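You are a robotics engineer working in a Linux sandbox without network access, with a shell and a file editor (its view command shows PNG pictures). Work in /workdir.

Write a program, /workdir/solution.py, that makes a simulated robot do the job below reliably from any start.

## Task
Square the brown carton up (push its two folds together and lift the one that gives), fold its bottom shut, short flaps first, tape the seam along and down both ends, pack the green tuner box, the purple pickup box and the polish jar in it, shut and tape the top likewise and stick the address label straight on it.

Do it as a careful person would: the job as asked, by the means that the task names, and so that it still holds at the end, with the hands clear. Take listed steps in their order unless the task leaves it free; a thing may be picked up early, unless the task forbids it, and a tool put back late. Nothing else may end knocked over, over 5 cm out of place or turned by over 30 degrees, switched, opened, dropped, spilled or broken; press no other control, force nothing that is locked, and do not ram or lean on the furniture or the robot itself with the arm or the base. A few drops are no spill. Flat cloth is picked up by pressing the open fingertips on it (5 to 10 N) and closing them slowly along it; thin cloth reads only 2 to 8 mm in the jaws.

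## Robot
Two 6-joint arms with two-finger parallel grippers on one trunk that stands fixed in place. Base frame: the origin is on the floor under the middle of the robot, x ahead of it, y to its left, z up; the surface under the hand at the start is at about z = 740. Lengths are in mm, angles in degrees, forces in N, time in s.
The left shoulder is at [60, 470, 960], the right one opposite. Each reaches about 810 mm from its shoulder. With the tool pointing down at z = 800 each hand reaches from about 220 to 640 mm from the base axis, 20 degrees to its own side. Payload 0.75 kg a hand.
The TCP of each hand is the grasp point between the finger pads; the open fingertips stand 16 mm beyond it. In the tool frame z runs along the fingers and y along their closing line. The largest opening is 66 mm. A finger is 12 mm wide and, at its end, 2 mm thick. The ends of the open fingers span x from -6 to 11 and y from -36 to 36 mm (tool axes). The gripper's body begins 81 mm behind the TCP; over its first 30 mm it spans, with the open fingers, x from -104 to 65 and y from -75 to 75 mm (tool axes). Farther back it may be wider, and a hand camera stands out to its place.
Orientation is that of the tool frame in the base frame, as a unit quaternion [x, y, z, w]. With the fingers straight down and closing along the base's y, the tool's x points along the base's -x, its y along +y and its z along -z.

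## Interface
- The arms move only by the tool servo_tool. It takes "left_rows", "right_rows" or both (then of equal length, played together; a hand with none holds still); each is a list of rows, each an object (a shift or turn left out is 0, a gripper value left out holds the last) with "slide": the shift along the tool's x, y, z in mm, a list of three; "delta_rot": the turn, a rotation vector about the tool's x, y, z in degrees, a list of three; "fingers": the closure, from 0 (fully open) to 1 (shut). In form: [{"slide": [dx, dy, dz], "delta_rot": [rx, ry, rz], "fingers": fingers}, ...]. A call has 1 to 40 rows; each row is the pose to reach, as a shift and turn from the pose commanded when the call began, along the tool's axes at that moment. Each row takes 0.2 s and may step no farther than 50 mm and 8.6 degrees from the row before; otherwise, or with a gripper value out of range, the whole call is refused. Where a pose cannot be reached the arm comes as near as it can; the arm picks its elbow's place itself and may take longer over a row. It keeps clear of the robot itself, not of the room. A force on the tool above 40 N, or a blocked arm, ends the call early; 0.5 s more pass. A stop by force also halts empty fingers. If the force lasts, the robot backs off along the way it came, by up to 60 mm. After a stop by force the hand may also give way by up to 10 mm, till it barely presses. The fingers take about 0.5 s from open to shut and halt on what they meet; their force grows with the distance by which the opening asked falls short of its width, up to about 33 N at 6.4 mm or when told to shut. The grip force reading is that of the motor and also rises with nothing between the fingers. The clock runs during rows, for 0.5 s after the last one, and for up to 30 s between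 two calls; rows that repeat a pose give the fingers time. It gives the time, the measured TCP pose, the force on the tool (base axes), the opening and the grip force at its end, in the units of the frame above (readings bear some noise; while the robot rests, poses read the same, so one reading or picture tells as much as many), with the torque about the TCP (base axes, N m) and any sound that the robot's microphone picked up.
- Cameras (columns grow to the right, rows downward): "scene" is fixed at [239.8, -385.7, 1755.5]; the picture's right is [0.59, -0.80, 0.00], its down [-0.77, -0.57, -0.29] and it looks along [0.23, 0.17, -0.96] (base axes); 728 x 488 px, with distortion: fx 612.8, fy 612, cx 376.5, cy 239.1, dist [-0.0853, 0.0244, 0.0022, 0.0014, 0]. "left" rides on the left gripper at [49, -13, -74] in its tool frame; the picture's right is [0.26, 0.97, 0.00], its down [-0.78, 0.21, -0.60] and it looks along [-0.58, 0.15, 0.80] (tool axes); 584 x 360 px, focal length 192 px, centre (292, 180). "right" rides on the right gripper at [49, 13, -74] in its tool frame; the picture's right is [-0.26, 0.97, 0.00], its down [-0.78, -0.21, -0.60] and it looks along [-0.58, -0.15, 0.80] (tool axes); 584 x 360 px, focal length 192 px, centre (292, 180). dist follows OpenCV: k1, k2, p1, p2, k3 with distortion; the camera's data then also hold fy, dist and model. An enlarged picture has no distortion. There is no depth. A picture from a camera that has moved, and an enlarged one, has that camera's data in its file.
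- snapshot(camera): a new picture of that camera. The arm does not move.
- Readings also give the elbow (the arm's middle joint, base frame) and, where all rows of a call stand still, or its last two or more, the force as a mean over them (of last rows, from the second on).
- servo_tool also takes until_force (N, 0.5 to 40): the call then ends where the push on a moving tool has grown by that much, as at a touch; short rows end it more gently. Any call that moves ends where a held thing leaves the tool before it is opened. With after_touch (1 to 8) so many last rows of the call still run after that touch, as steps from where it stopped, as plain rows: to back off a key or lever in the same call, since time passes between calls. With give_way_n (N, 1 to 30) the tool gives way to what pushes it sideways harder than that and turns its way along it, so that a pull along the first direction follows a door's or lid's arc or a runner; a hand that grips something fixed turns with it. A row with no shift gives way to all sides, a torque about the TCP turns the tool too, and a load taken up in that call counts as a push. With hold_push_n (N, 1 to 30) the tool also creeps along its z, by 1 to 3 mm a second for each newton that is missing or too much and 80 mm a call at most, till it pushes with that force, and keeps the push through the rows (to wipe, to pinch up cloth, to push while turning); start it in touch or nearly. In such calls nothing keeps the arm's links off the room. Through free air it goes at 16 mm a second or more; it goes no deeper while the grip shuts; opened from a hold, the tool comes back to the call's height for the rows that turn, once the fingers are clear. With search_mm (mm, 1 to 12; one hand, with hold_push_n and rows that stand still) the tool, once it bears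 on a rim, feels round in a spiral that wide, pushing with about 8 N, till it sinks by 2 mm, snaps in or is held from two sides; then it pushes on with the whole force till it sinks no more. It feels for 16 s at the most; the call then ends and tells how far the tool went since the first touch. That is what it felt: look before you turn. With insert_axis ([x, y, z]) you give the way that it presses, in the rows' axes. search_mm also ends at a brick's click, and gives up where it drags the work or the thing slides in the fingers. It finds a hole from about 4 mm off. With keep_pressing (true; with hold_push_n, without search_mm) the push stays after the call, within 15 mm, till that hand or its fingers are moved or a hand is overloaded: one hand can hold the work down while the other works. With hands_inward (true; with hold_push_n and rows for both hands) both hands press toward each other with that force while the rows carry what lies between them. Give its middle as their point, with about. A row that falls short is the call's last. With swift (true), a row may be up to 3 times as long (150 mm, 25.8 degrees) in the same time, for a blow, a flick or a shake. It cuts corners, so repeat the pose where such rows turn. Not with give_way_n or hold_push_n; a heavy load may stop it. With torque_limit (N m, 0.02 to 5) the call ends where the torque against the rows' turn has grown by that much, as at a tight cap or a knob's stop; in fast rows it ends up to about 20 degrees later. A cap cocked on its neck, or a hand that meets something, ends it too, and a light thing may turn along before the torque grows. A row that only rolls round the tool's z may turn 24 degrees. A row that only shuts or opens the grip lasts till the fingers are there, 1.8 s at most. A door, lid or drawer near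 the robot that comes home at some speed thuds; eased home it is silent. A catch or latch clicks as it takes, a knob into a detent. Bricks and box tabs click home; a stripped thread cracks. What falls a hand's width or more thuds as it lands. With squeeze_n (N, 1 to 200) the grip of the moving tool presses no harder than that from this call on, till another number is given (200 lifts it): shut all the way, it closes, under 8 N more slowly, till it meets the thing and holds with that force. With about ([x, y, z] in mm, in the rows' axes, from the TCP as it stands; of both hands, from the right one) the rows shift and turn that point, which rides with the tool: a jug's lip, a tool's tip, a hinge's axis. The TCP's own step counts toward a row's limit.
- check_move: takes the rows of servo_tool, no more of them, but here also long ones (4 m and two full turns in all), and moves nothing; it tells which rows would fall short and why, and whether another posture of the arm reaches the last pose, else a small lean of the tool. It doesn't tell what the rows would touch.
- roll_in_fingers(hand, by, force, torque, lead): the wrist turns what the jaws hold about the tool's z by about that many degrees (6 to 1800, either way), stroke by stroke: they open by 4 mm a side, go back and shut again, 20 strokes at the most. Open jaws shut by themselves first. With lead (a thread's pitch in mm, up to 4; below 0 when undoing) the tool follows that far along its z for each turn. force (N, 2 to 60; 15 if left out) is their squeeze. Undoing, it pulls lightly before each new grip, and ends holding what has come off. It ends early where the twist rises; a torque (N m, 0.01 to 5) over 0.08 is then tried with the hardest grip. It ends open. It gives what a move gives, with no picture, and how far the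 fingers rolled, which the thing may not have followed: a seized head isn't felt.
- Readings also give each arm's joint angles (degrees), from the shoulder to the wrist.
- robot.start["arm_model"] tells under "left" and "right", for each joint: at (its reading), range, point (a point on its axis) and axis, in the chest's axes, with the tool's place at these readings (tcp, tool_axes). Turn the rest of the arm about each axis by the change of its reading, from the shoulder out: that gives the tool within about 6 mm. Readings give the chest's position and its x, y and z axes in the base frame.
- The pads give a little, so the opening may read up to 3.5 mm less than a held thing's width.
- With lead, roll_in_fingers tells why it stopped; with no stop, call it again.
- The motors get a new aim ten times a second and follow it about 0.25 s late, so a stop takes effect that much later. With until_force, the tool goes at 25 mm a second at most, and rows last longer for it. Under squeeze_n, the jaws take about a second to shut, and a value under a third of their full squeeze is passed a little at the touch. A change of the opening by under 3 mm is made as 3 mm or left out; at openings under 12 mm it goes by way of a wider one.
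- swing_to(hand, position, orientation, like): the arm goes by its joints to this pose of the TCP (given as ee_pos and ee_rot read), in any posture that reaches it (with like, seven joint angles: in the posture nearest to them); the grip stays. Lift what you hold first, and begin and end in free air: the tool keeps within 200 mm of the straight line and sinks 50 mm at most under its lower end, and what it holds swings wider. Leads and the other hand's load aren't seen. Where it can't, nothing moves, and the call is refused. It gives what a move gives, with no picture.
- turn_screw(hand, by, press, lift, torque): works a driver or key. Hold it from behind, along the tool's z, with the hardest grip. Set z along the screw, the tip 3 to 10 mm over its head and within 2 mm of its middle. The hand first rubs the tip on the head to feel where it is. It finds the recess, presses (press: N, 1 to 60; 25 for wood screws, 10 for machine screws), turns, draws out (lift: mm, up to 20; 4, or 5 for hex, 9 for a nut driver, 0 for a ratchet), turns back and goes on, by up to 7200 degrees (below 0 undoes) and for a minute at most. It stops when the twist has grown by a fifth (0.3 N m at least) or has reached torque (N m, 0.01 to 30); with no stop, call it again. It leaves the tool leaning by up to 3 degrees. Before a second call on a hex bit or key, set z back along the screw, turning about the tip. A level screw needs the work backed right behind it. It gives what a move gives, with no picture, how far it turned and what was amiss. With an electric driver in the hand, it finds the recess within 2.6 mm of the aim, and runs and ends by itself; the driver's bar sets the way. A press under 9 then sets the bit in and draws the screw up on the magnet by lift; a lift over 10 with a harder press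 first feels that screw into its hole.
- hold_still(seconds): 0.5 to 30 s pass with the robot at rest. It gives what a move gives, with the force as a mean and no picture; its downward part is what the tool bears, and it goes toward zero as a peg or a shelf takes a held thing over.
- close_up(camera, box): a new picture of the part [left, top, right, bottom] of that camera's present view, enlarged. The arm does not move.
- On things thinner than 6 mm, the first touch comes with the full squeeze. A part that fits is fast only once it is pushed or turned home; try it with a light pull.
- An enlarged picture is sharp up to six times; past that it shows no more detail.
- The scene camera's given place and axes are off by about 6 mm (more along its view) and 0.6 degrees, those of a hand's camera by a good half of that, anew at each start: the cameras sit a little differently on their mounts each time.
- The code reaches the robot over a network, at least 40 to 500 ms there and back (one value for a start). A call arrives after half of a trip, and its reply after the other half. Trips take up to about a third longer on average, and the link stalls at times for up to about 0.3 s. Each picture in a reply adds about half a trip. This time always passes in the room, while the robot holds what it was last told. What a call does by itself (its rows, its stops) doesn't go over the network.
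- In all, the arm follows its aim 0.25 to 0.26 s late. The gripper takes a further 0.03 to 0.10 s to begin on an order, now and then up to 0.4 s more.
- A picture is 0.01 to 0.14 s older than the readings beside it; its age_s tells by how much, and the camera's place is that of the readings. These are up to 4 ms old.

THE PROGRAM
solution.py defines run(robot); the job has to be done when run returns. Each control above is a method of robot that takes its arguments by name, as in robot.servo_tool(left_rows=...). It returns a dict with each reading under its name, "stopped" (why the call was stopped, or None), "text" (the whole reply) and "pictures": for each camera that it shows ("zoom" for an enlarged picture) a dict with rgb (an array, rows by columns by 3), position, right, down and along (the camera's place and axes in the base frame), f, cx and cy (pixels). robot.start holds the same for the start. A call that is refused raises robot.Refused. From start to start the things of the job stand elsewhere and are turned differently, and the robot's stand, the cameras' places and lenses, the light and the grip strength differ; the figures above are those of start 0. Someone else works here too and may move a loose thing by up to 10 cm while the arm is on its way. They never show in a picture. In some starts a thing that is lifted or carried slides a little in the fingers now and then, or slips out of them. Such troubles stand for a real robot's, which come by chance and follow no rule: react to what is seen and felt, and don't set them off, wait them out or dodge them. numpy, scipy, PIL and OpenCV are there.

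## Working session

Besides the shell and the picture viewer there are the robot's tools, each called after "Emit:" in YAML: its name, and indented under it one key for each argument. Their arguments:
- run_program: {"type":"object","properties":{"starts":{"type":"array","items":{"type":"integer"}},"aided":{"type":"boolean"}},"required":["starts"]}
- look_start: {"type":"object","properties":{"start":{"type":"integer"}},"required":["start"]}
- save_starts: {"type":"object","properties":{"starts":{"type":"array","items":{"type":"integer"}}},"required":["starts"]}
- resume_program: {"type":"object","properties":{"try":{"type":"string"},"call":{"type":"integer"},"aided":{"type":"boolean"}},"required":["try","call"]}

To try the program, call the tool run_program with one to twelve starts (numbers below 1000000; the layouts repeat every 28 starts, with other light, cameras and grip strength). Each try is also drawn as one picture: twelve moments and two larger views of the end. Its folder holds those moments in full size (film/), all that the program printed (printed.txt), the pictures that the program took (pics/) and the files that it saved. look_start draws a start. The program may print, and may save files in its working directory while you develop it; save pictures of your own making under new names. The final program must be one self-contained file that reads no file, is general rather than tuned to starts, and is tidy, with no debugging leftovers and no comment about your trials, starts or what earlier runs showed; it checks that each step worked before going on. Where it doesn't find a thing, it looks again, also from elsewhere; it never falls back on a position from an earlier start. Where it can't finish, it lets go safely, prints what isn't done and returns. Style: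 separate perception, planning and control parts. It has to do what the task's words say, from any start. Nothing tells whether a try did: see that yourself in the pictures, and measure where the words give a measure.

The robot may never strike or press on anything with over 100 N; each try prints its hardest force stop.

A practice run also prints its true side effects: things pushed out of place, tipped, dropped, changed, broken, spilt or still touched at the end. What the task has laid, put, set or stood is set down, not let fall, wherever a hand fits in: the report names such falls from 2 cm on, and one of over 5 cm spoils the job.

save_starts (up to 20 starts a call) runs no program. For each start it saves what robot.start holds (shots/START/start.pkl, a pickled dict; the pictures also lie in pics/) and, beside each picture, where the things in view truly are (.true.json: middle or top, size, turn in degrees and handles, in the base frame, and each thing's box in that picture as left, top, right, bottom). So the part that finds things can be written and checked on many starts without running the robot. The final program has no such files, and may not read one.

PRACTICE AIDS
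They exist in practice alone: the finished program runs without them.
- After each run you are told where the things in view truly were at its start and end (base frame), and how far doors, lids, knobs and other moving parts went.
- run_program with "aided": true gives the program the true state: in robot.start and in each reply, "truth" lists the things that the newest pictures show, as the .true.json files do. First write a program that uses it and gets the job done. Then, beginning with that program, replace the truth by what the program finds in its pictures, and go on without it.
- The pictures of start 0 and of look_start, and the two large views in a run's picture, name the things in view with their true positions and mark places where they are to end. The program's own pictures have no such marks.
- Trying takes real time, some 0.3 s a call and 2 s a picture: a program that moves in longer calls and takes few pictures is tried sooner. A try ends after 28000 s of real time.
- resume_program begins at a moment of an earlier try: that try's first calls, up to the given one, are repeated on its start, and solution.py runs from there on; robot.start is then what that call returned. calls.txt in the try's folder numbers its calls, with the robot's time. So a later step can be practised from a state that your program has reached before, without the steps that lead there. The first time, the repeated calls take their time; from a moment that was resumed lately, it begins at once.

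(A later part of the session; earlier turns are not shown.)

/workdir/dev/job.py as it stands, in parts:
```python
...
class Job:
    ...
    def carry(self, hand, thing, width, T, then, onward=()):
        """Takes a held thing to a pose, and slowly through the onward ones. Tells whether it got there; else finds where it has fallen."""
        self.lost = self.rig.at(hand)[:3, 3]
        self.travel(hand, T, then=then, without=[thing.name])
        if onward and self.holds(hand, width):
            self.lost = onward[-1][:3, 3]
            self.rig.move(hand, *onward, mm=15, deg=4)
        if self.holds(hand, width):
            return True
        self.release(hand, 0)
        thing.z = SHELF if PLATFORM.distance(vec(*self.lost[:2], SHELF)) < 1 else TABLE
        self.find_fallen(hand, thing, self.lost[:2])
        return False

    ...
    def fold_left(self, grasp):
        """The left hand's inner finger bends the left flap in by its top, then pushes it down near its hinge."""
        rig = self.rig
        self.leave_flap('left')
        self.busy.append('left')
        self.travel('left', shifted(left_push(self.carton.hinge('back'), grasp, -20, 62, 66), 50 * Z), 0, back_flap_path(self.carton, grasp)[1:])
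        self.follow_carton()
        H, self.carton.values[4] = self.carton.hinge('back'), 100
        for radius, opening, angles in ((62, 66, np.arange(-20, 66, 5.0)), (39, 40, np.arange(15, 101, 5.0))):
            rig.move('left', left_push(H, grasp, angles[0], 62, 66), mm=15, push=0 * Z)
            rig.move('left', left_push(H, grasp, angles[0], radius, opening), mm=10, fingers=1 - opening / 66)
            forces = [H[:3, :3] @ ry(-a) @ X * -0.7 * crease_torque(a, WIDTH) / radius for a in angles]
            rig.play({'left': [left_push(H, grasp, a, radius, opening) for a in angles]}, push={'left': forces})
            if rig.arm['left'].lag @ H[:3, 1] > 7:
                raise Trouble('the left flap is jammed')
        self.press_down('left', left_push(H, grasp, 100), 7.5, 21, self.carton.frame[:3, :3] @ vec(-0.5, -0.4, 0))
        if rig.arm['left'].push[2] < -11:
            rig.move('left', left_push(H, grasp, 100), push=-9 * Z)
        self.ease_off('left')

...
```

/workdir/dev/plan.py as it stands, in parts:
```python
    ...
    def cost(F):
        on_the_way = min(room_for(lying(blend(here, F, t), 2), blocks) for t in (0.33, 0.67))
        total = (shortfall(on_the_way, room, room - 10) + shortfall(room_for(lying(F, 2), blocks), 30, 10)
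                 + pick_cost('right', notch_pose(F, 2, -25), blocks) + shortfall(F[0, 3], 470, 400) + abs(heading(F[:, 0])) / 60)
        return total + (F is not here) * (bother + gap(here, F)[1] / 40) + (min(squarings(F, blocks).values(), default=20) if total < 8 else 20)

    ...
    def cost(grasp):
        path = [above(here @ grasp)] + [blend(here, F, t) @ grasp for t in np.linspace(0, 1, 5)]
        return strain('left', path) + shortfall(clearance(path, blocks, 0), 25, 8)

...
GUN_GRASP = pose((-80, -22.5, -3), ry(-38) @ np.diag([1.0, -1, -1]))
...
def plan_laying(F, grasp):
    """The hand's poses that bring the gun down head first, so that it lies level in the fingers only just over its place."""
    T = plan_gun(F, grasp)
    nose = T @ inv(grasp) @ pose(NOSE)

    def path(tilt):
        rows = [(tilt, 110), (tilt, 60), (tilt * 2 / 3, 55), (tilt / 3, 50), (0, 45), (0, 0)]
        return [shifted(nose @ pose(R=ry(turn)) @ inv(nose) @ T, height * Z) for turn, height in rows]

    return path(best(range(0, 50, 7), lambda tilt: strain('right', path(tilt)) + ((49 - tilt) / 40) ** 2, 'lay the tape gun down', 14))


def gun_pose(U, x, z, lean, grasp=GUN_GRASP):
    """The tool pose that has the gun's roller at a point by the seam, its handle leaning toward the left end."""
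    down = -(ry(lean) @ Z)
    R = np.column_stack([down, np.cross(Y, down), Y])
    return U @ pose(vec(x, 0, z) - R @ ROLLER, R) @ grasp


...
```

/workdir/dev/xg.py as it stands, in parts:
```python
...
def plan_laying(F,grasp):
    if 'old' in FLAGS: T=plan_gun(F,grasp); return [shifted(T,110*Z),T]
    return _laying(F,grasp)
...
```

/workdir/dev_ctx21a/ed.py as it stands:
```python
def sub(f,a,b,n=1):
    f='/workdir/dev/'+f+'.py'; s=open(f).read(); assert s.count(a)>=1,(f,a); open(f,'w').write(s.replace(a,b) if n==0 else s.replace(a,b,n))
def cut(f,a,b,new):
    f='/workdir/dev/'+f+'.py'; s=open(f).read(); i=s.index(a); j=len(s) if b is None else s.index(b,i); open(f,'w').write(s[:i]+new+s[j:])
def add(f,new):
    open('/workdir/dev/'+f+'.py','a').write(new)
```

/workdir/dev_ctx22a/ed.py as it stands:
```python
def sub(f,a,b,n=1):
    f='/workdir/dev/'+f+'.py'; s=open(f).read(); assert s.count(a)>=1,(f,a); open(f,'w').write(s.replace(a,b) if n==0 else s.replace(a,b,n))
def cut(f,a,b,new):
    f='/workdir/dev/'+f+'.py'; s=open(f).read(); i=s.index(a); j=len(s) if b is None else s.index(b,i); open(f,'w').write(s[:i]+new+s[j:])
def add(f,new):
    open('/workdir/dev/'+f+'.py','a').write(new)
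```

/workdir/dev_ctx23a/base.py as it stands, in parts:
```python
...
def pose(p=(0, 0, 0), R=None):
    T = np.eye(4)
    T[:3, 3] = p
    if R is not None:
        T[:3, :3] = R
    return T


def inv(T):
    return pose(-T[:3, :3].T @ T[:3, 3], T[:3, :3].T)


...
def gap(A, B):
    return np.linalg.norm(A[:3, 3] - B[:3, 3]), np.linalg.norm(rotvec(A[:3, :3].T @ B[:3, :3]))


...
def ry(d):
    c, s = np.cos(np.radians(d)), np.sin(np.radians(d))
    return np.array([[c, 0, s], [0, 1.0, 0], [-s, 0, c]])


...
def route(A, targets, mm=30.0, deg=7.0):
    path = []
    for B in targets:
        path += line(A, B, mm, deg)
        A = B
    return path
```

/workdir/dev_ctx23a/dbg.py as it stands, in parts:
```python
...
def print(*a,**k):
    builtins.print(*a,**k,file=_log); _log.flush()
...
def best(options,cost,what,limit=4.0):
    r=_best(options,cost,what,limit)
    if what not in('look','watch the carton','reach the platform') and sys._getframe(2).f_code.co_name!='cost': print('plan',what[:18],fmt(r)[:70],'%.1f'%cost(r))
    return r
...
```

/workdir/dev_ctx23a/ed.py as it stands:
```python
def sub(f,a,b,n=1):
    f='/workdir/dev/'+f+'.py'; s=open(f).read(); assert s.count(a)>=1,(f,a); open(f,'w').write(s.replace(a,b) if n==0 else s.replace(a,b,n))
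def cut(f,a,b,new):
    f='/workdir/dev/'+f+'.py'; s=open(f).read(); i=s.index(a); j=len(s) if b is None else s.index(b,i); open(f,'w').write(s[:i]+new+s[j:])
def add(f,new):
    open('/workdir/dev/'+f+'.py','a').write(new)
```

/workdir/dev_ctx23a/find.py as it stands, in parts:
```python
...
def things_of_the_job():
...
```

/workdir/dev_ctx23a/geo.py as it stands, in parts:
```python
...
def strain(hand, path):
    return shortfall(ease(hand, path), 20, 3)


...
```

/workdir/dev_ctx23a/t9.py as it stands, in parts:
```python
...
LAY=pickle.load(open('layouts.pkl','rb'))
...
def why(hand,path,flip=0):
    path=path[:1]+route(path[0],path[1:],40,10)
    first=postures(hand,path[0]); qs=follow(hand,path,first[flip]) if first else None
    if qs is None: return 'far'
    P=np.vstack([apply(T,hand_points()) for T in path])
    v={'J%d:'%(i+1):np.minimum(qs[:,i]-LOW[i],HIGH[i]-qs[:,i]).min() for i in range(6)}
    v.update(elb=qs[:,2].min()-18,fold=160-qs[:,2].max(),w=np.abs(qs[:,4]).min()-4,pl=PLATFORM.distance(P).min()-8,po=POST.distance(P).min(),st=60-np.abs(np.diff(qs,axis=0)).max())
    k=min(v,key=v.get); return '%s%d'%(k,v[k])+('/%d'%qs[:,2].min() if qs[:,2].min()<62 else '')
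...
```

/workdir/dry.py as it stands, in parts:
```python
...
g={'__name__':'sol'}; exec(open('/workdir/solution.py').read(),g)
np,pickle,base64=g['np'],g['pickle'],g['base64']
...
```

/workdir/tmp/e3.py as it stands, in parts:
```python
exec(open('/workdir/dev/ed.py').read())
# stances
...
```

```bash
cd /workdir && python3 - <<'E'
exec(open('/workdir/dev/ed.py').read())
sub('job',"if rig.arm['left'].lag @ H[:3, 1] > 7:","if abs(rig.arm['left'].lag @ H[:3, 1]) > 7:")
E
S=survey,clear_table,square_up,stand_up,close_flaps,x_tape
./mk.py $S xg 232=x_old,$S 237=x_old,$S 227=x_old,$S 239=x_old,$S 241=x_inject,$S 245=x_inject2,$S; ./names.py | grep -E "UNDEF|unknown attrs: \{"; cat > tmp/pl.py <<'E'
for L in range(28):
    T=things_of_the_job(); g=T['tape gun']; g.values=np.array(LAY[L]['tape gun'],float); o=[]
    for piv in (0,14):
        grasp=inv(inv(GUN_GRASP)@pose(GUN_GRASP[:3,3])@pose(R=ry(piv))@pose(-GUN_GRASP[:3,3]))
        p=plan_laying(g.frame,grasp); o.append('%.0f %s'%(gap(p[0],p[-1])[1],why('right',p)))
    print(L,g.values,o)
E
python3 dev/t9.py "exec(open('/workdir/tmp/pl.py').read())" | grep -v "^plan"; cat dry.py | head -30
```

```text
0 [ 473. -614.    7.] ['28 st13', '28 st17']
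1 [ 541. -605.   -5.] ['14 w12', '14 w11']
2 [ 500. -595.   10.] ['28 st14', '28 st17']
3 [ 545. -638.   15.] ['42 J5:25/44', '42 J2:32']
4 [ 500. -545.   10.] ['21 st13', '21 fold17']
5 [ 568. -497.   13.] ['21 w17', '21 st11']
6 [ 464. -619.    0.] ['21 st15', '21 fold15']
7 [ 454. -560.    3.] ['14 fold12', '21 fold9']
8 [ 545. -572.    8.] ['21 st15', '21 st18']
9 [ 494. -558.    4.] ['14 w12', '21 st13']
10 [ 575. -500.   -6.] ['7 w4', '0 J4:14']
11 [ 500. -445.   10.] ['14 w8', '7 w9']
12 [ 438. -637.    6.] ['28 st17', '35 fold19']
13 [ 571. -470.   13.] ['21 st11', '14 w12']
14 [ 551. -495.   13.] ['21 st16', '21 st11']
15 [ 442. -679.    6.] ['35 w28', '42 fold27']
16 [ 412. -495.   10.] ['35 pl-10', '49 pl-15']
17 [ 534. -616.    9.] ['28 st18', '35 w25']
18 [ 443. -633.   11.] ['35 fold26', '42 fold23']
19 [ 461. -573.   22.] ['35 fold27', '42 fold25']
20 [ 584. -681.   17.] ['35 elb15/33', '35 J2:25/56']
21 [ 627. -574.   22.] ['28 w26/54', '35 J2:27/55']
22 [ 442. -597.   -5.] ['14 pl9', '28 pl9']
23 [ 517. -577.   14.] ['28 st16', '35 w25']
24 [ 436. -533.   12.] ['28 st11', '35 fold10']
25 [ 500. -545.   10.] ['21 st13', '21 fold17']
26 [ 501. -685.    2.] ['28 st20', '35 w26']
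27 [ 605. -508.   20.] ['28 w18', '28 st20']
#!/usr/bin/env python3
"""dry.py [layouts]: kinematic run with an obliging world"""
import os,sys,json,glob,time; os.chdir('/workdir/tmp')
g={'__name__':'sol'}; exec(open('/workdir/solution.py').read(),g)
np,pickle,base64=g['np'],g['pickle'],g['base64']
LAY=pickle.load(open('/workdir/tmp/layouts.pkl','rb'))
D=pickle.load(open('/workdir/shots/4/start.pkl','rb'))
class Mock:
    def __init__(s):
        s.t=0; s.pics=D['pictures']
        if g['RESUME']:
            st=pickle.loads(base64.b64decode(g['RESUME'])); s.sent={h:st['arms'][h]['sent'] for h in g['HANDS']}; s.q={h:st['arms'][h]['read'] for h in g['HANDS']}
        else:
            s.q={h:np.delete(np.array(D[h+'_joint angles']),2) for h in g['HANDS']}; s.sent={h:g['forward'](h,s.q[h]) for h in g['HANDS']}
        s.start=s.reply()
    def reply(s):
        r={'t':s.t,'stopped':None,'text':'','pictures':dict(s.pics,zoom=s.pics['scene'])}
        for h in g['HANDS']: r.update({h+'_joint angles':np.insert(s.q[h],2,0),h+'_force':[0,0,0],h+'_torque':[0,0,0],h+'_grip_width':4.0,h+'_ee_pos':g['forward'](h,s.q[h])[:3,3]})
        return r
    def servo_tool(s,**k):
        s.t+=0.2*max(len(k.get(h+'_rows',[])) for h in g['HANDS'])+0.8; return s.reply()
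    def snapshot(s,**k): return {k:v for k,v in s.reply().items() if k in('pictures','text','stopped')}
    close_up=snapshot
    def swing_to(s,**k): return s.reply()
    def hold_still(s,**k): return s.reply()
_drive=g['Rig'].drive
def drive(self,*a,**k):
    r=_drive(self,*a,**k)
    for h,A in self.arm.items(): A.read=A.want-A.offset; self.robot._r.q[h]=A.read
    return r
```

```bash
cd /workdir && python3 - <<'E'
exec(open('/workdir/dev/ed.py').read())
cut('plan',"    return path(best(range(0, 50, 7)","def gun_pose","""    def cost(tilt):
        first, *rest = path(tilt)
        return strain('right', route(first, rest, 20, 3)) + ((49 - tilt) / 30) ** 2

    return path(best(range(0, 50, 7), cost, 'lay the tape gun down', 16))


""")
E
S=survey,clear_table,square_up,stand_up,close_flaps,x_tape
./mk.py $S xg 232=x_old,$S 237=x_old,$S 227=x_old,$S 239=x_old,$S 241=x_inject,$S 245=x_inject2,$S; ./names.py | grep -E "UNDEF|unknown attrs: \{"; python3 dev/t9.py "exec(open('/workdir/tmp/pl.py').read())" | grep -v "^plan" | cut -c1-80 | paste - - ; sed -i "s/h+'_grip_width':4.0/h+'_grip_width':4.0,h+'_gripper_force':0.0/" dry.py; timeout 200 ./dry.py 5 2>&1 | tail -8; tail -12 tmp/log.txt | cut -c1-200
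```

```text
0 [ 473. -614.    7.] ['49 st19/60', '49 fold21']	1 [ 541. -605.   -5.] ['49 st-1/24', '42 st0']
2 [ 500. -595.   10.] ['49 st19/52', '49 st23']	3 [ 545. -638.   15.] ['42 J5:25/44', '49 elb24/42']
4 [ 500. -545.   10.] ['49 st7/57', '49 st13']	5 [ 568. -497.   13.] ['42 w17/51', '42 st13']
6 [ 464. -619.    0.] ['49 st9', '49 st15']	7 [ 454. -560.    3.] ['42 st7', '49 fold9']
8 [ 545. -572.    8.] ['42 st16/56', '49 st13/54']	9 [ 494. -558.    4.] ['42 st5', '49 st4']
10 [ 575. -500.   -6.] ['42 st-31/50', '42 st-22']	11 [ 500. -445.   10.] ['42 st-8', '42 st-1']
12 [ 438. -637.    6.] ['49 fold22', '49 fold19']	13 [ 571. -470.   13.] ['42 st12/50', '42 st5']
14 [ 551. -495.   13.] ['49 st11/32', '42 st13']	15 [ 442. -679.    6.] ['49 J5:25', '49 fold27']
16 [ 412. -495.   10.] ['49 pl-10', '49 pl-15']	17 [ 534. -616.    9.] ['42 w21/54', '49 J6:23/53']
18 [ 443. -633.   11.] ['49 fold26', '49 fold23']	19 [ 461. -573.   22.] ['49 fold27', '49 fold25']
20 [ 584. -681.   17.] ['35 elb15/33', '42 elb14/32']	21 [ 627. -574.   22.] ['35 elb9/27', '42 elb8/26']
22 [ 442. -597.   -5.] ['49 st-7', '49 pl9']	23 [ 517. -577.   14.] ['49 J5:17/45', '49 J6:24']
24 [ 436. -533.   12.] ['49 pl13', '49 fold10']	25 [ 500. -545.   10.] ['49 st7/57', '49 st13']
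26 [ 501. -685.    2.] ['42 w23/56', '49 J6:25/55']	27 [ 605. -508.   20.] ['35 w18/52', '42 J6:22/52']
dry ok 5 t=691 cpu 47
plan reach the tape gun 5 0.1
plan lay the tape gun d 42 0.1
   HAND way #284  w 4.0 f 0.0 z 1167
   HAND way #286  w 4.0 f 0.0 z 1167
   HAND way #288  w 4.0 f 0.0 z 1167
   HAND put #290  w 4.0 f 0.0 z 811
[put] #294 t=676 | R 505,-533,813 lag 0,0,0 F 0,0,0 w 4
   returned 0,0 None None None
   see #297 400,-200,30,90,90,90,90,90 err ?
  TAPE True R 100,100,100,100,100,100,100,100,100 L 100,100,100,100,100,100,100,100,100 T min 100
plan find room to work (400 -200 30) 1.0
     ~ x_tape done #298 t=691 cpu 22: wall -
```

```bash
cd /workdir && sed -i 's/self.rig.move(hand, \*onward, mm=15, deg=4)/self.rig.move(hand, *onward, mm=15, deg=3)/' dev/job.py && S=survey,clear_table,square_up,stand_up,close_flaps,x_tape && ./mk.py $S xg 232=x_old,$S 237=x_old,$S 227=x_old,$S 239=x_old,$S 241=x_inject,$S 245=x_inject2,$S
```

```text
(no output)
```

Emit:
run_program:
  starts: [232,237,227,239,260,265,255,267,241,245,247,250]
  aided: true

```text
start 232: the program ran to its end; ended at 207 s after 99 calls; force stops 4, the hardest at 40 N; side effects: none; picture: runs/107_start232/film.png
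truly, at the start (base frame, mm): green tuner box middle [472.0, 218.0, 757.0], turned 71.0 degrees; brown carton inside top [465.0, -136.0, 828.0], turned -95.0 degrees; purple pickup box middle [409.0, 39.0, 759.0], turned 17.0 degrees; polish jar middle [367.0, 316.0, 761.0], turned -13.0 degrees; address label middle [566.0, 125.0, 815.0], turned -90.0 degrees; brown carton left bottom flap middle [422.0, -98.0, 749.0], turned to 0.0 degrees (shut 90.0, open 0.0); brown carton front bottom flap middle [416.0, -132.0, 742.0], turned to 0.0 degrees (shut 90.0, open 0.0); brown carton left wall middle [512.0, -105.0, 749.0], turned to 2.0 degrees (shut 90.0, open 0.0); brown carton back bottom flap middle [402.0, -302.0, 752.0], turned to 0.0 degrees (shut 90.0, open 0.0); brown carton right bottom flap middle [403.0, -337.0, 745.0], turned to -0.0 degrees (shut 90.0, open 0.0); brown carton back wall middle [495.0, -309.0, 752.0], turned to 178.0 degrees (shut 90.0, open 0.0); brown carton left top flap middle [602.0, -112.0, 749.0], turned to 0.0 degrees (shut 90.0, open 0.0); brown carton front top flap middle [603.0, -148.0, 742.0], turned to 0.0 degrees (shut 90.0, open 0.0); brown carton right wall middle [492.0, -345.0, 745.0], turned to 2.0 degrees (shut 90.0, open 0.0); brown carton back top flap middle [589.0, -317.0, 752.0], turned to 0.0 degrees (shut 90.0, open 0.0); label feeder middle [626.0, 125.0, 777.0], turned -90.0 degrees
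truly, at the end (base frame, mm): brown carton middle [509.0, -140.0, 742.0], turned -95.0 degrees; green tuner box middle [523.0, 150.0, 757.0], turned 74.0 degrees; brown carton inside top [465.0, -136.0, 828.0], turned -95.0 degrees; purple pickup box middle [409.0, 39.0, 759.0], turned 17.0 degrees; polish jar middle [367.0, 316.0, 761.0], turned -13.0 degrees; address label middle [555.0, 122.0, 758.0], turned -105.0 degrees; label feeder middle [630.0, 123.0, 777.0], turned -91.0 degrees; brown carton left bottom flap middle [422.0, -98.0, 749.0], turned to 0.0 degrees (shut 90.0, open 0.0); red tape gun middle [514.0, -541.0, 769.0], turned 10.0 degrees; brown carton left wall middle [512.0, -105.0, 749.0], turned to 2.0 degrees (shut 90.0, open 0.0); brown carton right bottom flap middle [403.0, -337.0, 745.0], turned to -0.0 degrees (shut 90.0, open 0.0)
truly, parts that move: brown carton left bottom flap turns from 90 (shut) to 0 (open) degrees: 0 at the start, 0 to 0 on the way, 0 at the end; brown carton front bottom flap turns from 90 (shut) to 0 (open) degrees: 0 at the start, 0 to 0 on the way, 0 at the end; brown carton left wall turns from 90 (shut) to 0 (open) degrees: 2 at the start, 2 to 2 on the way, 2 at the end; brown carton back bottom flap turns from 90 (shut) to 0 (open) degrees: 0 at the start, 0 to 0 on the way, 0 at the end; brown carton right bottom flap turns from 90 (shut) to 0 (open) degrees: -0 at the start, -0 to -0 on the way, -0 at the end; brown carton back wall turns from 90 (shut) to 0 (open) degrees: 178 at the start, 178 to 178 on the way, 178 at the end; brown carton left top flap turns from 90 (shut) to 0 (open) degrees: 0 at the start, 0 to 0 on the way, 0 at the end; brown carton front top flap turns from 90 (shut) to 0 (open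) degrees: 0 at the start, 0 to 0 on the way, 0 at the end
FAILED clear_table Trouble('the green tuner box could not be taken up')

start 237: the program ran to its end; ended at 861 s after 452 calls; force stops 0; side effects: pc pickup is still touched; pc tuners is still touched; pc polish is still touched; picture: runs/107_start237/film.png
truly, at the start (base frame, mm): brown carton middle [494.0, -43.0, 742.0], turned -85.0 degrees; green tuner box middle [425.0, 165.0, 757.0], turned 52.0 degrees; brown carton inside top [450.0, -47.0, 828.0], turned -85.0 degrees; purple pickup box middle [307.0, 127.0, 759.0], turned 66.0 degrees; polish jar middle [347.0, 282.0, 761.0], turned -156.0 degrees; address label middle [538.0, 212.0, 815.0], turned -116.0 degrees; brown carton left bottom flap middle [402.0, -16.0, 749.0], turned to 0.0 degrees (shut 90.0, open 0.0); brown carton front bottom flap middle [401.0, -52.0, 742.0], turned to 0.0 degrees (shut 90.0, open 0.0); label feeder middle [592.0, 186.0, 777.0], turned -116.0 degrees; brown carton back bottom flap middle [416.0, -221.0, 752.0], turned to 0.0 degrees (shut 90.0, open 0.0); brown carton left wall middle [491.0, -8.0, 749.0], turned to 2.0 degrees (shut 90.0, open 0.0); brown carton back wall middle [510.0, -212.0, 752.0], turned to 178.0 degrees (shut 90.0, open 0.0); brown carton left top flap middle [581.0, 0.0, 749.0], turned to 0.0 degrees (shut 90.0, open 0.0); brown carton front top flap middle [588.0, -34.0, 742.0], turned to 0.0 degrees (shut 90.0, open 0.0)
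truly, at the end (base frame, mm): brown carton middle [308.0, -240.0, 876.0], turned -56.0 degrees; green tuner box middle [4.0, -82.0, 850.0], turned -1.0 degrees; brown carton inside top [381.0, -192.0, 921.0], turned -56.0 degrees; purple pickup box middle [4.0, 0.0, 852.0], turned -1.0 degrees; polish jar middle [7.0, 81.0, 854.0], turned -157.0 degrees; address label middle [538.0, 212.0, 815.0], turned -116.0 degrees; brown carton right bottom flap middle [425.0, -258.0, 923.0], turned to 90.0 degrees (shut 90.0, open 0.0); brown carton right wall middle [448.0, -294.0, 876.0], turned to 89.6 degrees (shut 90.0, open 0.0); brown carton front bottom flap middle [344.0, -216.0, 927.0], turned to 90.2 degrees (shut 90.0, open 0.0); brown carton left bottom flap middle [337.0, -127.0, 923.0], turned to 90.0 degrees (shut 90.0, open 0.0); brown carton left wall middle [314.0, -91.0, 876.0], turned to 89.6 degrees (shut 90.0, open 0.0); brown carton back bottom flap middle [418.0, -169.0, 927.0], turned to 90.3 degrees (shut 90.0, open 0.0); brown carton right top flap middle [448.0, -294.0, 787.0], turned to 0.2 degrees (shut 90.0, open 0.0); red tape gun middle [545.0, -468.0, 769.0], turned 19.0 degrees; brown carton back wall middle [454.0, -145.0, 876.0], turned to 90.4 degrees (shut 90.0, open 0.0); brown carton left top flap middle [314.0, -91.0, 787.0], turned to -0.0 degrees (shut 90.0, open 0.0)
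truly, parts that move: brown carton left bottom flap turns from 90 (shut) to 0 (open) degrees: 0 at the start, 0 to 113.6 on the way, 90 at the end; brown carton front bottom flap turns from 90 (shut) to 0 (open) degrees: 0 at the start, -1.3 to 90.3 on the way, 90.2 at the end; brown carton back bottom flap turns from 90 (shut) to 0 (open) degrees: 0 at the start, -1.4 to 90.3 on the way, 90.3 at the end; brown carton left wall turns from 90 (shut) to 0 (open) degrees: 2 at the start, 2 to 135 on the way, 89.6 at the end; brown carton back wall turns from 90 (shut) to 0 (open) degrees: 178 at the start, 45 to 178 on the way, 90.4 at the end; brown carton left top flap turns from 90 (shut) to 0 (open) degrees: 0 at the start, 0 to 0 on the way, -0 at the end; brown carton front top flap turns from 90 (shut) to 0 (open) degrees: 0 at the start, -0.7 to 12 on the way, -0.3 at the end; brown carton right bottom flap turns from 90 (shut) to 0 (open) degrees: -0 at the start, -2.3 to 107.9 on the way, 90 at the end

start 227: the program ran to its end; ended at 748 s after 414 calls; force stops 0; side effects: pc pickup is still touched; pc tuners is still touched; pc polish is still touched; picture: runs/107_start227/film.png
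truly, at the start (base frame, mm): green tuner box middle [468.0, 283.0, 757.0], turned 149.0 degrees; brown carton inside top [410.0, -222.0, 828.0], turned -81.0 degrees; purple pickup box middle [445.0, 6.0, 759.0], turned -87.0 degrees; polish jar middle [442.0, 155.0, 761.0], turned -9.0 degrees; address label middle [507.0, 65.0, 815.0], turned -72.0 degrees; brown carton left bottom flap middle [360.0, -194.0, 749.0], turned to 0.0 degrees (shut 90.0, open 0.0); brown carton front bottom flap middle [362.0, -229.0, 742.0], turned to 0.0 degrees (shut 90.0, open 0.0); brown carton left wall middle [449.0, -180.0, 749.0], turned to 2.0 degrees (shut 90.0, open 0.0); brown carton back bottom flap middle [387.0, -397.0, 752.0], turned to 0.0 degrees (shut 90.0, open 0.0); brown carton back wall middle [480.0, -383.0, 752.0], turned to 178.0 degrees (shut 90.0, open 0.0); brown carton right bottom flap middle [397.0, -431.0, 745.0], turned to -0.0 degrees (shut 90.0, open 0.0); brown carton left top flap middle [538.0, -167.0, 749.0], turned to 0.0 degrees (shut 90.0, open 0.0); brown carton front top flap middle [547.0, -201.0, 742.0], turned to 0.0 degrees (shut 90.0, open 0.0); brown carton right wall middle [485.0, -418.0, 745.0], turned to 2.0 degrees (shut 90.0, open 0.0); brown carton back top flap middle [573.0, -369.0, 752.0], turned to 0.0 degrees (shut 90.0, open 0.0); brown carton right top flap middle [574.0, -404.0, 745.0], turned to -0.0 degrees (shut 90.0, open 0.0)
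truly, at the end (base frame, mm): brown carton middle [338.0, -278.0, 876.0], turned -53.0 degrees; green tuner box middle [6.0, -84.0, 850.0], turned -179.0 degrees; brown carton inside top [407.0, -225.0, 921.0], turned -53.0 degrees; purple pickup box middle [2.0, 83.0, 852.0], turned 179.0 degrees; polish jar middle [1.0, -3.0, 854.0], turned -120.0 degrees; address label middle [507.0, 65.0, 815.0], turned -72.0 degrees; brown carton right bottom flap middle [458.0, -290.0, 923.0], turned to 89.9 degrees (shut 90.0, open 0.0); brown carton left wall middle [335.0, -131.0, 876.0], turned to 87.7 degrees (shut 90.0, open 0.0); brown carton left bottom flap middle [360.0, -166.0, 923.0], turned to 89.9 degrees (shut 90.0, open 0.0); brown carton front bottom flap middle [372.0, -252.0, 928.0], turned to 89.4 degrees (shut 90.0, open 0.0); brown carton right wall middle [483.0, -325.0, 876.0], turned to 87.8 degrees (shut 90.0, open 0.0); brown carton back bottom flap middle [446.0, -204.0, 927.0], turned to 90.2 degrees (shut 90.0, open 0.0); brown carton left top flap middle [335.0, -131.0, 787.0], turned to 0.4 degrees (shut 90.0, open 0.0)
truly, parts that move: brown carton left bottom flap turns from 90 (shut) to 0 (open) degrees: 0 at the start, 0 to 118.9 on the way, 89.9 at the end; brown carton front bottom flap turns from 90 (shut) to 0 (open) degrees: 0 at the start, -1.9 to 90.3 on the way, 89.4 at the end; brown carton left wall turns from 90 (shut) to 0 (open) degrees: 2 at the start, 2 to 135 on the way, 87.7 at the end; brown carton back bottom flap turns from 90 (shut) to 0 (open) degrees: 0 at the start, -1 to 90.3 on the way, 90.2 at the end; brown carton back wall turns from 90 (shut) to 0 (open) degrees: 178 at the start, 45 to 178 on the way, 92.2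 at the end; brown carton right bottom flap turns from 90 (shut) to 0 (open) degrees: -0 at the start, -1.4 to 110.4 on the way, 89.9 at the end; brown carton left top flap turns from 90 (shut) to 0 (open) degrees: 0 at the start, 0 to 0.9 on the way, 0.4 at the end; brown carton front top flap turns from 90 (shut) to 0 (open) degrees: 0 at the start, -1.1 to 2.9 on the way, 0.9 at the end
FAILED x_tape Trouble('no way to hold the seam')

start 239: the program ran to its end; ended at 818 s after 479 calls; force stops 0; side effects: pc pickup is still touched; pc tuners is still touched; pc polish is still touched; picture: runs/107_start239/film.png
truly, at the start (base frame, mm): brown carton middle [414.0, -246.0, 742.0], turned -96.0 degrees; green tuner box middle [419.0, 111.0, 757.0], turned 177.0 degrees; brown carton inside top [370.0, -242.0, 828.0], turned -96.0 degrees; purple pickup box middle [357.0, 2.0, 759.0], turned -67.0 degrees; polish jar middle [462.0, 228.0, 761.0], turned -57.0 degrees; address label middle [528.0, 30.0, 815.0], turned -75.0 degrees; brown carton left bottom flap middle [328.0, -203.0, 749.0], turned to 0.0 degrees (shut 90.0, open 0.0); brown carton left wall middle [418.0, -211.0, 749.0], turned to 2.0 degrees (shut 90.0, open 0.0); brown carton front bottom flap middle [321.0, -237.0, 742.0], turned to 0.0 degrees (shut 90.0, open 0.0); brown carton left top flap middle [507.0, -220.0, 749.0], turned to 0.0 degrees (shut 90.0, open 0.0); brown carton front top flap middle [508.0, -255.0, 742.0], turned to 0.0 degrees (shut 90.0, open 0.0); brown carton back bottom flap middle [304.0, -406.0, 752.0], turned to 0.0 degrees (shut 90.0, open 0.0); brown carton back wall middle [398.0, -415.0, 752.0], turned to 178.0 degrees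 (shut 90.0, open 0.0); brown carton right bottom flap middle [305.0, -442.0, 745.0], turned to -0.0 degrees (shut 90.0, open 0.0); brown carton back top flap middle [491.0, -424.0, 752.0], turned to 0.0 degrees (shut 90.0, open 0.0); label feeder middle [586.0, 45.0, 777.0], turned -75.0 degrees
truly, at the end (base frame, mm): brown carton middle [327.0, -254.0, 876.0], turned -52.0 degrees; green tuner box middle [10.0, -82.0, 850.0], turned 180.0 degrees; brown carton inside top [395.0, -201.0, 921.0], turned -52.0 degrees; purple pickup box middle [12.0, 85.0, 852.0], turned 0.0 degrees; polish jar middle [9.0, 1.0, 854.0], turned -56.0 degrees; address label middle [528.0, 30.0, 815.0], turned -75.0 degrees; brown carton right bottom flap middle [443.0, -263.0, 923.0], turned to 90.0 degrees (shut 90.0, open 0.0); brown carton right wall middle [470.0, -296.0, 876.0], turned to 90.3 degrees (shut 90.0, open 0.0); brown carton front bottom flap middle [361.0, -227.0, 927.0], turned to 90.2 degrees (shut 90.0, open 0.0); brown carton left bottom flap middle [347.0, -138.0, 923.0], turned to 90.0 degrees (shut 90.0, open 0.0); brown carton left wall middle [320.0, -104.0, 876.0], turned to 90.3 degrees (shut 90.0, open 0.0); brown carton back bottom flap middle [429.0, -173.0, 927.0], turned to 90.3 degrees (shut 90.0, open 0.0); brown carton right top flap middle [470.0, -296.0, 787.0], turned to 0.1 degrees (shut 90.0, open 0.0); red tape gun middle [509.0, -669.0, 769.0], turned -5.0 degrees; brown carton back wall middle [463.0, -147.0, 876.0], turned to 89.7 degrees (shut 90.0, open 0.0); leaflet middle [716.0, -349.0, 873.0], turned -100.0 degrees
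truly, parts that move: brown carton left bottom flap turns from 90 (shut) to 0 (open) degrees: 0 at the start, -0.8 to 112.5 on the way, 90 at the end; brown carton left wall turns from 90 (shut) to 0 (open) degrees: 2 at the start, 2 to 135 on the way, 90.3 at the end; brown carton front bottom flap turns from 90 (shut) to 0 (open) degrees: 0 at the start, -1.3 to 90.3 on the way, 90.2 at the end; brown carton left top flap turns from 90 (shut) to 0 (open) degrees: 0 at the start, -0.4 to 0 on the way, -0.3 at the end; brown carton front top flap turns from 90 (shut) to 0 (open) degrees: 0 at the start, -0.8 to 12.8 on the way, 0.3 at the end; brown carton back bottom flap turns from 90 (shut) to 0 (open) degrees: 0 at the start, -1.9 to 90.3 on the way, 90.3 at the end; brown carton back wall turns from 90 (shut) to 0 (open) degrees: 178 at the start, 45 to 178 on the way, 89.7 at the end; brown carton right bottom flap turns from 90 (shut) to 0 (open) degrees: -0 at the start, -1.9 to 110.6 on the way, 90 at the end

start 260: the program ran to its end; ended at 895 s after 461 calls; force stops 0; side effects: pc pickup is still touched; pc tuners is still touched; pc polish is still touched; picture: runs/107_start260/film.png
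truly, at the start (base frame, mm): brown carton middle [509.0, -140.0, 742.0], turned -95.0 degrees; green tuner box middle [472.0, 218.0, 757.0], turned 71.0 degrees; brown carton inside top [465.0, -136.0, 828.0], turned -95.0 degrees; purple pickup box middle [409.0, 39.0, 759.0], turned 17.0 degrees; polish jar middle [367.0, 316.0, 761.0], turned -13.0 degrees; address label middle [566.0, 125.0, 815.0], turned -90.0 degrees; brown carton left bottom flap middle [422.0, -98.0, 749.0], turned to 0.0 degrees (shut 90.0, open 0.0); brown carton front bottom flap middle [416.0, -132.0, 742.0], turned to 0.0 degrees (shut 90.0, open 0.0); brown carton left wall middle [512.0, -105.0, 749.0], turned to 2.0 degrees (shut 90.0, open 0.0); brown carton back bottom flap middle [402.0, -302.0, 752.0], turned to 0.0 degrees (shut 90.0, open 0.0); brown carton right bottom flap middle [403.0, -337.0, 745.0], turned to -0.0 degrees (shut 90.0, open 0.0); brown carton back wall middle [495.0, -309.0, 752.0], turned to 178.0 degrees (shut 90.0, open 0.0); brown carton left top flap middle [602.0, -112.0, 749.0], turned to 0.0 degrees (shut 90.0, open 0.0); brown carton front top flap middle [603.0, -148.0, 742.0], turned to 0.0 degrees (shut 90.0, open 0.0); brown carton back top flap middle [589.0, -317.0, 752.0], turned to 0.0 degrees (shut 90.0, open 0.0); label feeder middle [626.0, 125.0, 777.0], turned -90.0 degrees
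truly, at the end (base frame, mm): brown carton middle [321.0, -255.0, 876.0], turned -58.0 degrees; green tuner box middle [7.0, -79.0, 850.0], turned -1.0 degrees; brown carton inside top [395.0, -209.0, 921.0], turned -58.0 degrees; purple pickup box middle [17.0, 83.0, 852.0], turned 179.0 degrees; polish jar middle [12.0, 5.0, 854.0], turned 8.0 degrees; address label middle [566.0, 125.0, 815.0], turned -90.0 degrees; brown carton right bottom flap middle [434.0, -274.0, 923.0], turned to 90.0 degrees (shut 90.0, open 0.0); brown carton right wall middle [458.0, -310.0, 876.0], turned to 91.6 degrees (shut 90.0, open 0.0); brown carton front bottom flap middle [358.0, -232.0, 927.0], turned to 90.2 degrees (shut 90.0, open 0.0); brown carton left bottom flap middle [353.0, -139.0, 923.0], turned to 90.0 degrees (shut 90.0, open 0.0); brown carton left wall middle [330.0, -103.0, 876.0], turned to 91.6 degrees (shut 90.0, open 0.0); brown carton back bottom flap middle [429.0, -182.0, 927.0], turned to 90.3 degrees (shut 90.0, open 0.0); red tape gun middle [523.0, -538.0, 769.0], turned 12.0 degrees; brown carton right top flap middle [457.0, -311.0, 787.0], turned to -0.0 degrees (shut 90.0, open 0.0); brown carton left top flap middle [330.0, -103.0, 787.0], turned to 0.0 degrees (shut 90.0, open 0.0); brown carton back wall middle [466.0, -159.0, 876.0], turned to 88.4 degrees (shut 90.0, open 0.0)
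truly, parts that move: brown carton left bottom flap turns from 90 (shut) to 0 (open) degrees: 0 at the start, -1.5 to 111.9 on the way, 90 at the end; brown carton front bottom flap turns from 90 (shut) to 0 (open) degrees: 0 at the start, -1.5 to 90.3 on the way, 90.2 at the end; brown carton left wall turns from 90 (shut) to 0 (open) degrees: 2 at the start, 2 to 135 on the way, 91.6 at the end; brown carton back bottom flap turns from 90 (shut) to 0 (open) degrees: 0 at the start, -1.9 to 90.3 on the way, 90.3 at the end; brown carton right bottom flap turns from 90 (shut) to 0 (open) degrees: -0 at the start, -1.2 to 107.7 on the way, 90 at the end; brown carton back wall turns from 90 (shut) to 0 (open) degrees: 178 at the start, 45 to 178 on the way, 88.4 at the end; brown carton left top flap turns from 90 (shut) to 0 (open) degrees: 0 at the start, 0 to 0 on the way, 0 at the end; brown carton front top flap turns from 90 (shut) to 0 (open) degrees: 0 at the start, -0.1 to 8 on the way, 1 at the end

start 265: the program ran to its end; ended at 931 s after 472 calls; force stops 0; side effects: pc pickup is still touched; pc tuners is still touched; pc polish is still touched; picture: runs/107_start265/film.png
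truly, at the start (base frame, mm): brown carton middle [494.0, -43.0, 742.0], turned -85.0 degrees; green tuner box middle [425.0, 165.0, 757.0], turned 52.0 degrees; brown carton inside top [450.0, -47.0, 828.0], turned -85.0 degrees; purple pickup box middle [307.0, 127.0, 759.0], turned 66.0 degrees; polish jar middle [347.0, 282.0, 761.0], turned -156.0 degrees; address label middle [538.0, 212.0, 815.0], turned -116.0 degrees; label feeder middle [592.0, 185.0, 777.0], turned -116.0 degrees; brown carton left bottom flap middle [402.0, -16.0, 749.0], turned to 0.0 degrees (shut 90.0, open 0.0); brown carton front bottom flap middle [401.0, -52.0, 742.0], turned to 0.0 degrees (shut 90.0, open 0.0); brown carton back bottom flap middle [416.0, -221.0, 752.0], turned to 0.0 degrees (shut 90.0, open 0.0); brown carton left wall middle [491.0, -8.0, 749.0], turned to 2.0 degrees (shut 90.0, open 0.0); brown carton right bottom flap middle [423.0, -256.0, 745.0], turned to -0.0 degrees (shut 90.0, open 0.0); brown carton back wall middle [510.0, -212.0, 752.0], turned to 178.0 degrees (shut 90.0, open 0.0); brown carton left top flap middle [581.0, 0.0, 749.0], turned to 0.0 degrees (shut 90.0, open 0.0); brown carton right wall middle [513.0, -248.0, 745.0], turned to 2.0 degrees (shut 90.0, open 0.0); brown carton front top flap middle [588.0, -35.0, 742.0], turned to 0.0 degrees (shut 90.0, open 0.0)
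truly, at the end (base frame, mm): brown carton middle [319.0, -248.0, 876.0], turned -55.0 degrees; green tuner box middle [7.0, -83.0, 850.0], turned 0.0 degrees; brown carton inside top [390.0, -198.0, 921.0], turned -55.0 degrees; purple pickup box middle [5.0, -2.0, 852.0], turned -1.0 degrees; polish jar middle [7.0, 82.0, 854.0], turned -156.0 degrees; address label middle [538.0, 212.0, 815.0], turned -116.0 degrees; brown carton right bottom flap middle [433.0, -261.0, 923.0], turned to 90.0 degrees (shut 90.0, open 0.0); brown carton right wall middle [459.0, -295.0, 876.0], turned to 91.4 degrees (shut 90.0, open 0.0); brown carton front bottom flap middle [354.0, -223.0, 927.0], turned to 90.2 degrees (shut 90.0, open 0.0); brown carton left bottom flap middle [344.0, -131.0, 923.0], turned to 90.0 degrees (shut 90.0, open 0.0); brown carton left wall middle [318.0, -96.0, 876.0], turned to 91.4 degrees (shut 90.0, open 0.0); brown carton back bottom flap middle [423.0, -169.0, 927.0], turned to 90.3 degrees (shut 90.0, open 0.0); brown carton right top flap middle [458.0, -295.0, 787.0], turned to 0.3 degrees (shut 90.0, open 0.0); red tape gun middle [557.0, -489.0, 769.0], turned 8.0 degrees; brown carton back wall middle [458.0, -144.0, 876.0], turned to 88.6 degrees (shut 90.0, open 0.0); brown carton left top flap middle [318.0, -96.0, 787.0], turned to -0.0 degrees (shut 90.0, open 0.0)
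truly, parts that move: brown carton left bottom flap turns from 90 (shut) to 0 (open) degrees: 0 at the start, 0 to 114.3 on the way, 90 at the end; brown carton front bottom flap turns from 90 (shut) to 0 (open) degrees: 0 at the start, -0.3 to 90.3 on the way, 90.2 at the end; brown carton back bottom flap turns from 90 (shut) to 0 (open) degrees: 0 at the start, -1.7 to 90.3 on the way, 90.3 at the end; brown carton left wall turns from 90 (shut) to 0 (open) degrees: 2 at the start, 2 to 135 on the way, 91.4 at the end; brown carton right bottom flap turns from 90 (shut) to 0 (open) degrees: -0 at the start, -2.2 to 106 on the way, 90 at the end; brown carton back wall turns from 90 (shut) to 0 (open) degrees: 178 at the start, 45 to 178 on the way, 88.6 at the end; brown carton left top flap turns from 90 (shut) to 0 (open) degrees: 0 at the start, 0 to 0 on the way, -0 at the end; brown carton right wall turns from 90 (shut) to 0 (open) degrees: 2 at the start, 2 to 135 on the way, 91.4 at the end

start 255: the program ran to its end; ended at 818 s after 515 calls; force stops 4, the hardest at 40 N; side effects: pc pickup is still touched; pc tuners is still touched; pc polish is still touched; picture: runs/107_start255/film.png
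truly, at the start (base frame, mm): brown carton middle [455.0, -215.0, 742.0], turned -81.0 degrees; green tuner box middle [468.0, 283.0, 757.0], turned 149.0 degrees; brown carton inside top [410.0, -222.0, 828.0], turned -81.0 degrees; purple pickup box middle [445.0, 6.0, 759.0], turned -87.0 degrees; polish jar middle [442.0, 155.0, 761.0], turned -9.0 degrees; address label middle [507.0, 65.0, 815.0], turned -72.0 degrees; brown carton left bottom flap middle [360.0, -194.0, 749.0], turned to 0.0 degrees (shut 90.0, open 0.0); brown carton front bottom flap middle [362.0, -229.0, 742.0], turned to 0.0 degrees (shut 90.0, open 0.0); brown carton left wall middle [449.0, -180.0, 749.0], turned to 2.0 degrees (shut 90.0, open 0.0); brown carton left top flap middle [538.0, -167.0, 749.0], turned to 0.0 degrees (shut 90.0, open 0.0); brown carton front top flap middle [547.0, -201.0, 742.0], turned to 0.0 degrees (shut 90.0, open 0.0); brown carton back bottom flap middle [387.0, -397.0, 752.0], turned to 0.0 degrees (shut 90.0, open 0.0); label feeder middle [564.0, 83.0, 777.0], turned -72.0 degrees; brown carton back wall middle [480.0, -383.0, 752.0], turned to 178.0 degrees (shut 90.0, open 0.0); brown carton right bottom flap middle [397.0, -431.0, 745.0], turned to -0.0 degrees (shut 90.0, open 0.0); brown carton right wall middle [485.0, -418.0, 745.0], turned to 2.0 degrees (shut 90.0, open 0.0)
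truly, at the end (base frame, mm): brown carton middle [313.0, -241.0, 876.0], turned -50.0 degrees; green tuner box middle [3.0, -84.0, 850.0], turned -179.0 degrees; brown carton inside top [379.0, -186.0, 921.0], turned -50.0 degrees; purple pickup box middle [-1.0, 82.0, 852.0], turned -180.0 degrees; polish jar middle [3.0, -3.0, 854.0], turned -8.0 degrees; address label middle [507.0, 65.0, 815.0], turned -72.0 degrees; brown carton right bottom flap middle [433.0, -248.0, 923.0], turned to 90.0 degrees (shut 90.0, open 0.0); brown carton right wall middle [459.0, -282.0, 876.0], turned to 87.7 degrees (shut 90.0, open 0.0); brown carton front bottom flap middle [346.0, -214.0, 927.0], turned to 89.8 degrees (shut 90.0, open 0.0); brown carton left bottom flap middle [330.0, -129.0, 923.0], turned to 90.0 degrees (shut 90.0, open 0.0); brown carton left wall middle [304.0, -95.0, 876.0], turned to 87.7 degrees (shut 90.0, open 0.0); brown carton back bottom flap middle [417.0, -163.0, 927.0], turned to 90.3 degrees (shut 90.0, open 0.0); brown carton right top flap middle [459.0, -283.0, 787.0], turned to -0.0 degrees (shut 90.0, open 0.0); brown carton back wall middle [450.0, -136.0, 876.0], turned to 92.3 degrees (shut 90.0, open 0.0); brown carton left top flap middle [304.0, -95.0, 787.0], turned to 0.8 degrees (shut 90.0, open 0.0); brown carton front top flap middle [313.0, -241.0, 783.0], turned to 1.4 degrees (shut 90.0, open 0.0)
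truly, parts that move: brown carton left bottom flap turns from 90 (shut) to 0 (open) degrees: 0 at the start, -0.4 to 119.8 on the way, 90 at the end; brown carton front bottom flap turns from 90 (shut) to 0 (open) degrees: 0 at the start, -2.7 to 90.3 on the way, 89.8 at the end; brown carton left wall turns from 90 (shut) to 0 (open) degrees: 2 at the start, 2 to 135 on the way, 87.7 at the end; brown carton left top flap turns from 90 (shut) to 0 (open) degrees: 0 at the start, 0 to 1 on the way, 0.8 at the end; brown carton front top flap turns from 90 (shut) to 0 (open) degrees: 0 at the start, -3.3 to 5 on the way, 1.4 at the end; brown carton back bottom flap turns from 90 (shut) to 0 (open) degrees: 0 at the start, -1.3 to 90.3 on the way, 90.3 at the end; brown carton back wall turns from 90 (shut) to 0 (open) degrees: 178 at the start, 45 to 178 on the way, 92.3 at the end; brown carton right bottom flap turns from 90 (shut) to 0 (open) degrees: -0 at the start, -1.6 to 109.6 on the way, 90 at the end

start 267: the program ran to its end; ended at 802 s after 446 calls; force stops 0; side effects: pc pickup is still touched; pc tuners is still touched; pc polish is still touched; picture: runs/107_start267/film.png
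truly, at the start (base frame, mm): brown carton middle [414.0, -246.0, 742.0], turned -96.0 degrees; green tuner box middle [419.0, 111.0, 757.0], turned 177.0 degrees; brown carton inside top [370.0, -242.0, 828.0], turned -96.0 degrees; purple pickup box middle [357.0, 2.0, 759.0], turned -67.0 degrees; polish jar middle [462.0, 228.0, 761.0], turned -57.0 degrees; address label middle [528.0, 30.0, 815.0], turned -75.0 degrees; brown carton left bottom flap middle [328.0, -203.0, 749.0], turned to 0.0 degrees (shut 90.0, open 0.0); brown carton front bottom flap middle [321.0, -237.0, 742.0], turned to 0.0 degrees (shut 90.0, open 0.0); brown carton left wall middle [418.0, -211.0, 749.0], turned to 2.0 degrees (shut 90.0, open 0.0); brown carton back bottom flap middle [304.0, -406.0, 752.0], turned to 0.0 degrees (shut 90.0, open 0.0); brown carton left top flap middle [507.0, -220.0, 749.0], turned to 0.0 degrees (shut 90.0, open 0.0); brown carton back wall middle [398.0, -415.0, 752.0], turned to 178.0 degrees (shut 90.0, open 0.0); brown carton front top flap middle [508.0, -255.0, 742.0], turned to 0.0 degrees (shut 90.0, open 0.0); brown carton right bottom flap middle [305.0, -442.0, 745.0], turned to -0.0 degrees (shut 90.0, open 0.0); label feeder middle [586.0, 45.0, 777.0], turned -75.0 degrees; brown carton right wall middle [394.0, -451.0, 745.0], turned to 2.0 degrees (shut 90.0, open 0.0)
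truly, at the end (base frame, mm): brown carton middle [324.0, -242.0, 876.0], turned -53.0 degrees; green tuner box middle [10.0, -84.0, 850.0], turned -180.0 degrees; brown carton inside top [393.0, -190.0, 921.0], turned -53.0 degrees; purple pickup box middle [11.0, 83.0, 852.0], turned -1.0 degrees; polish jar middle [11.0, 0.0, 854.0], turned -60.0 degrees; address label middle [528.0, 30.0, 815.0], turned -75.0 degrees; brown carton right bottom flap middle [438.0, -251.0, 923.0], turned to 90.0 degrees (shut 90.0, open 0.0); brown carton right wall middle [465.0, -285.0, 876.0], turned to 91.9 degrees (shut 90.0, open 0.0); brown carton front bottom flap middle [358.0, -216.0, 927.0], turned to 90.2 degrees (shut 90.0, open 0.0); brown carton left bottom flap middle [345.0, -124.0, 923.0], turned to 90.0 degrees (shut 90.0, open 0.0); brown carton left wall middle [318.0, -90.0, 876.0], turned to 91.9 degrees (shut 90.0, open 0.0); brown carton back bottom flap middle [424.0, -159.0, 927.0], turned to 90.3 degrees (shut 90.0, open 0.0); brown carton right top flap middle [465.0, -285.0, 787.0], turned to 0.1 degrees (shut 90.0, open 0.0); brown carton left top flap middle [318.0, -90.0, 787.0], turned to 0.0 degrees (shut 90.0, open 0.0); brown carton back wall middle [459.0, -133.0, 876.0], turned to 88.1 degrees (shut 90.0, open 0.0); brown carton front top flap middle [323.0, -242.0, 783.0], turned to -0.6 degrees (shut 90.0, open 0.0)
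truly, parts that move: brown carton left bottom flap turns from 90 (shut) to 0 (open) degrees: 0 at the start, -0.5 to 112.4 on the way, 90 at the end; brown carton front bottom flap turns from 90 (shut) to 0 (open) degrees: 0 at the start, -1.1 to 90.3 on the way, 90.2 at the end; brown carton left wall turns from 90 (shut) to 0 (open) degrees: 2 at the start, 2 to 135 on the way, 91.9 at the end; brown carton back bottom flap turns from 90 (shut) to 0 (open) degrees: 0 at the start, -2.4 to 90.3 on the way, 90.3 at the end; brown carton left top flap turns from 90 (shut) to 0 (open) degrees: 0 at the start, 0 to 0.1 on the way, 0 at the end; brown carton back wall turns from 90 (shut) to 0 (open) degrees: 178 at the start, 45 to 178 on the way, 88.1 at the end; brown carton front top flap turns from 90 (shut) to 0 (open) degrees: 0 at the start, -1.4 to 12 on the way, -0.6 at the end; brown carton right bottom flap turns from 90 (shut) to 0 (open) degrees: -0 at the start, -0.8 to 107.2 on the way, 90 at the end

start 241: the program ran to its end; ended at 576 s after 342 calls; force stops 1, the hardest at 40 N; side effects: parts carton front bottom is still touched; pc gun is still touched; pc pickup is still touched; pc tuners is still touched; pc polish is still touched; picture: runs/107_start241/film.png
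truly, at the start (base frame, mm): brown carton middle [484.0, -185.0, 742.0], turned -91.0 degrees; green tuner box middle [493.0, 34.0, 757.0], turned -144.0 degrees; brown carton inside top [440.0, -184.0, 828.0], turned -91.0 degrees; purple pickup box middle [368.0, 47.0, 759.0], turned 74.0 degrees; polish jar middle [376.0, 154.0, 761.0], turned -52.0 degrees; address label middle [585.0, 106.0, 815.0], turned -91.0 degrees; brown carton left bottom flap middle [395.0, -148.0, 749.0], turned to 0.0 degrees (shut 90.0, open 0.0); brown carton front bottom flap middle [391.0, -183.0, 742.0], turned to 0.0 degrees (shut 90.0, open 0.0); brown carton left wall middle [485.0, -149.0, 749.0], turned to 2.0 degrees (shut 90.0, open 0.0); brown carton back bottom flap middle [387.0, -353.0, 752.0], turned to 0.0 degrees (shut 90.0, open 0.0); label feeder middle [645.0, 105.0, 777.0], turned -91.0 degrees; brown carton right bottom flap middle [391.0, -388.0, 745.0], turned to -0.0 degrees (shut 90.0, open 0.0); brown carton back wall middle [481.0, -354.0, 752.0], turned to 178.0 degrees (shut 90.0, open 0.0); brown carton left top flap middle [575.0, -151.0, 749.0], turned to 0.0 degrees (shut 90.0, open 0.0); brown carton front top flap middle [578.0, -186.0, 742.0], turned to 0.0 degrees (shut 90.0, open 0.0); brown carton back top flap middle [575.0, -356.0, 752.0], turned to 0.0 degrees (shut 90.0, open 0.0)
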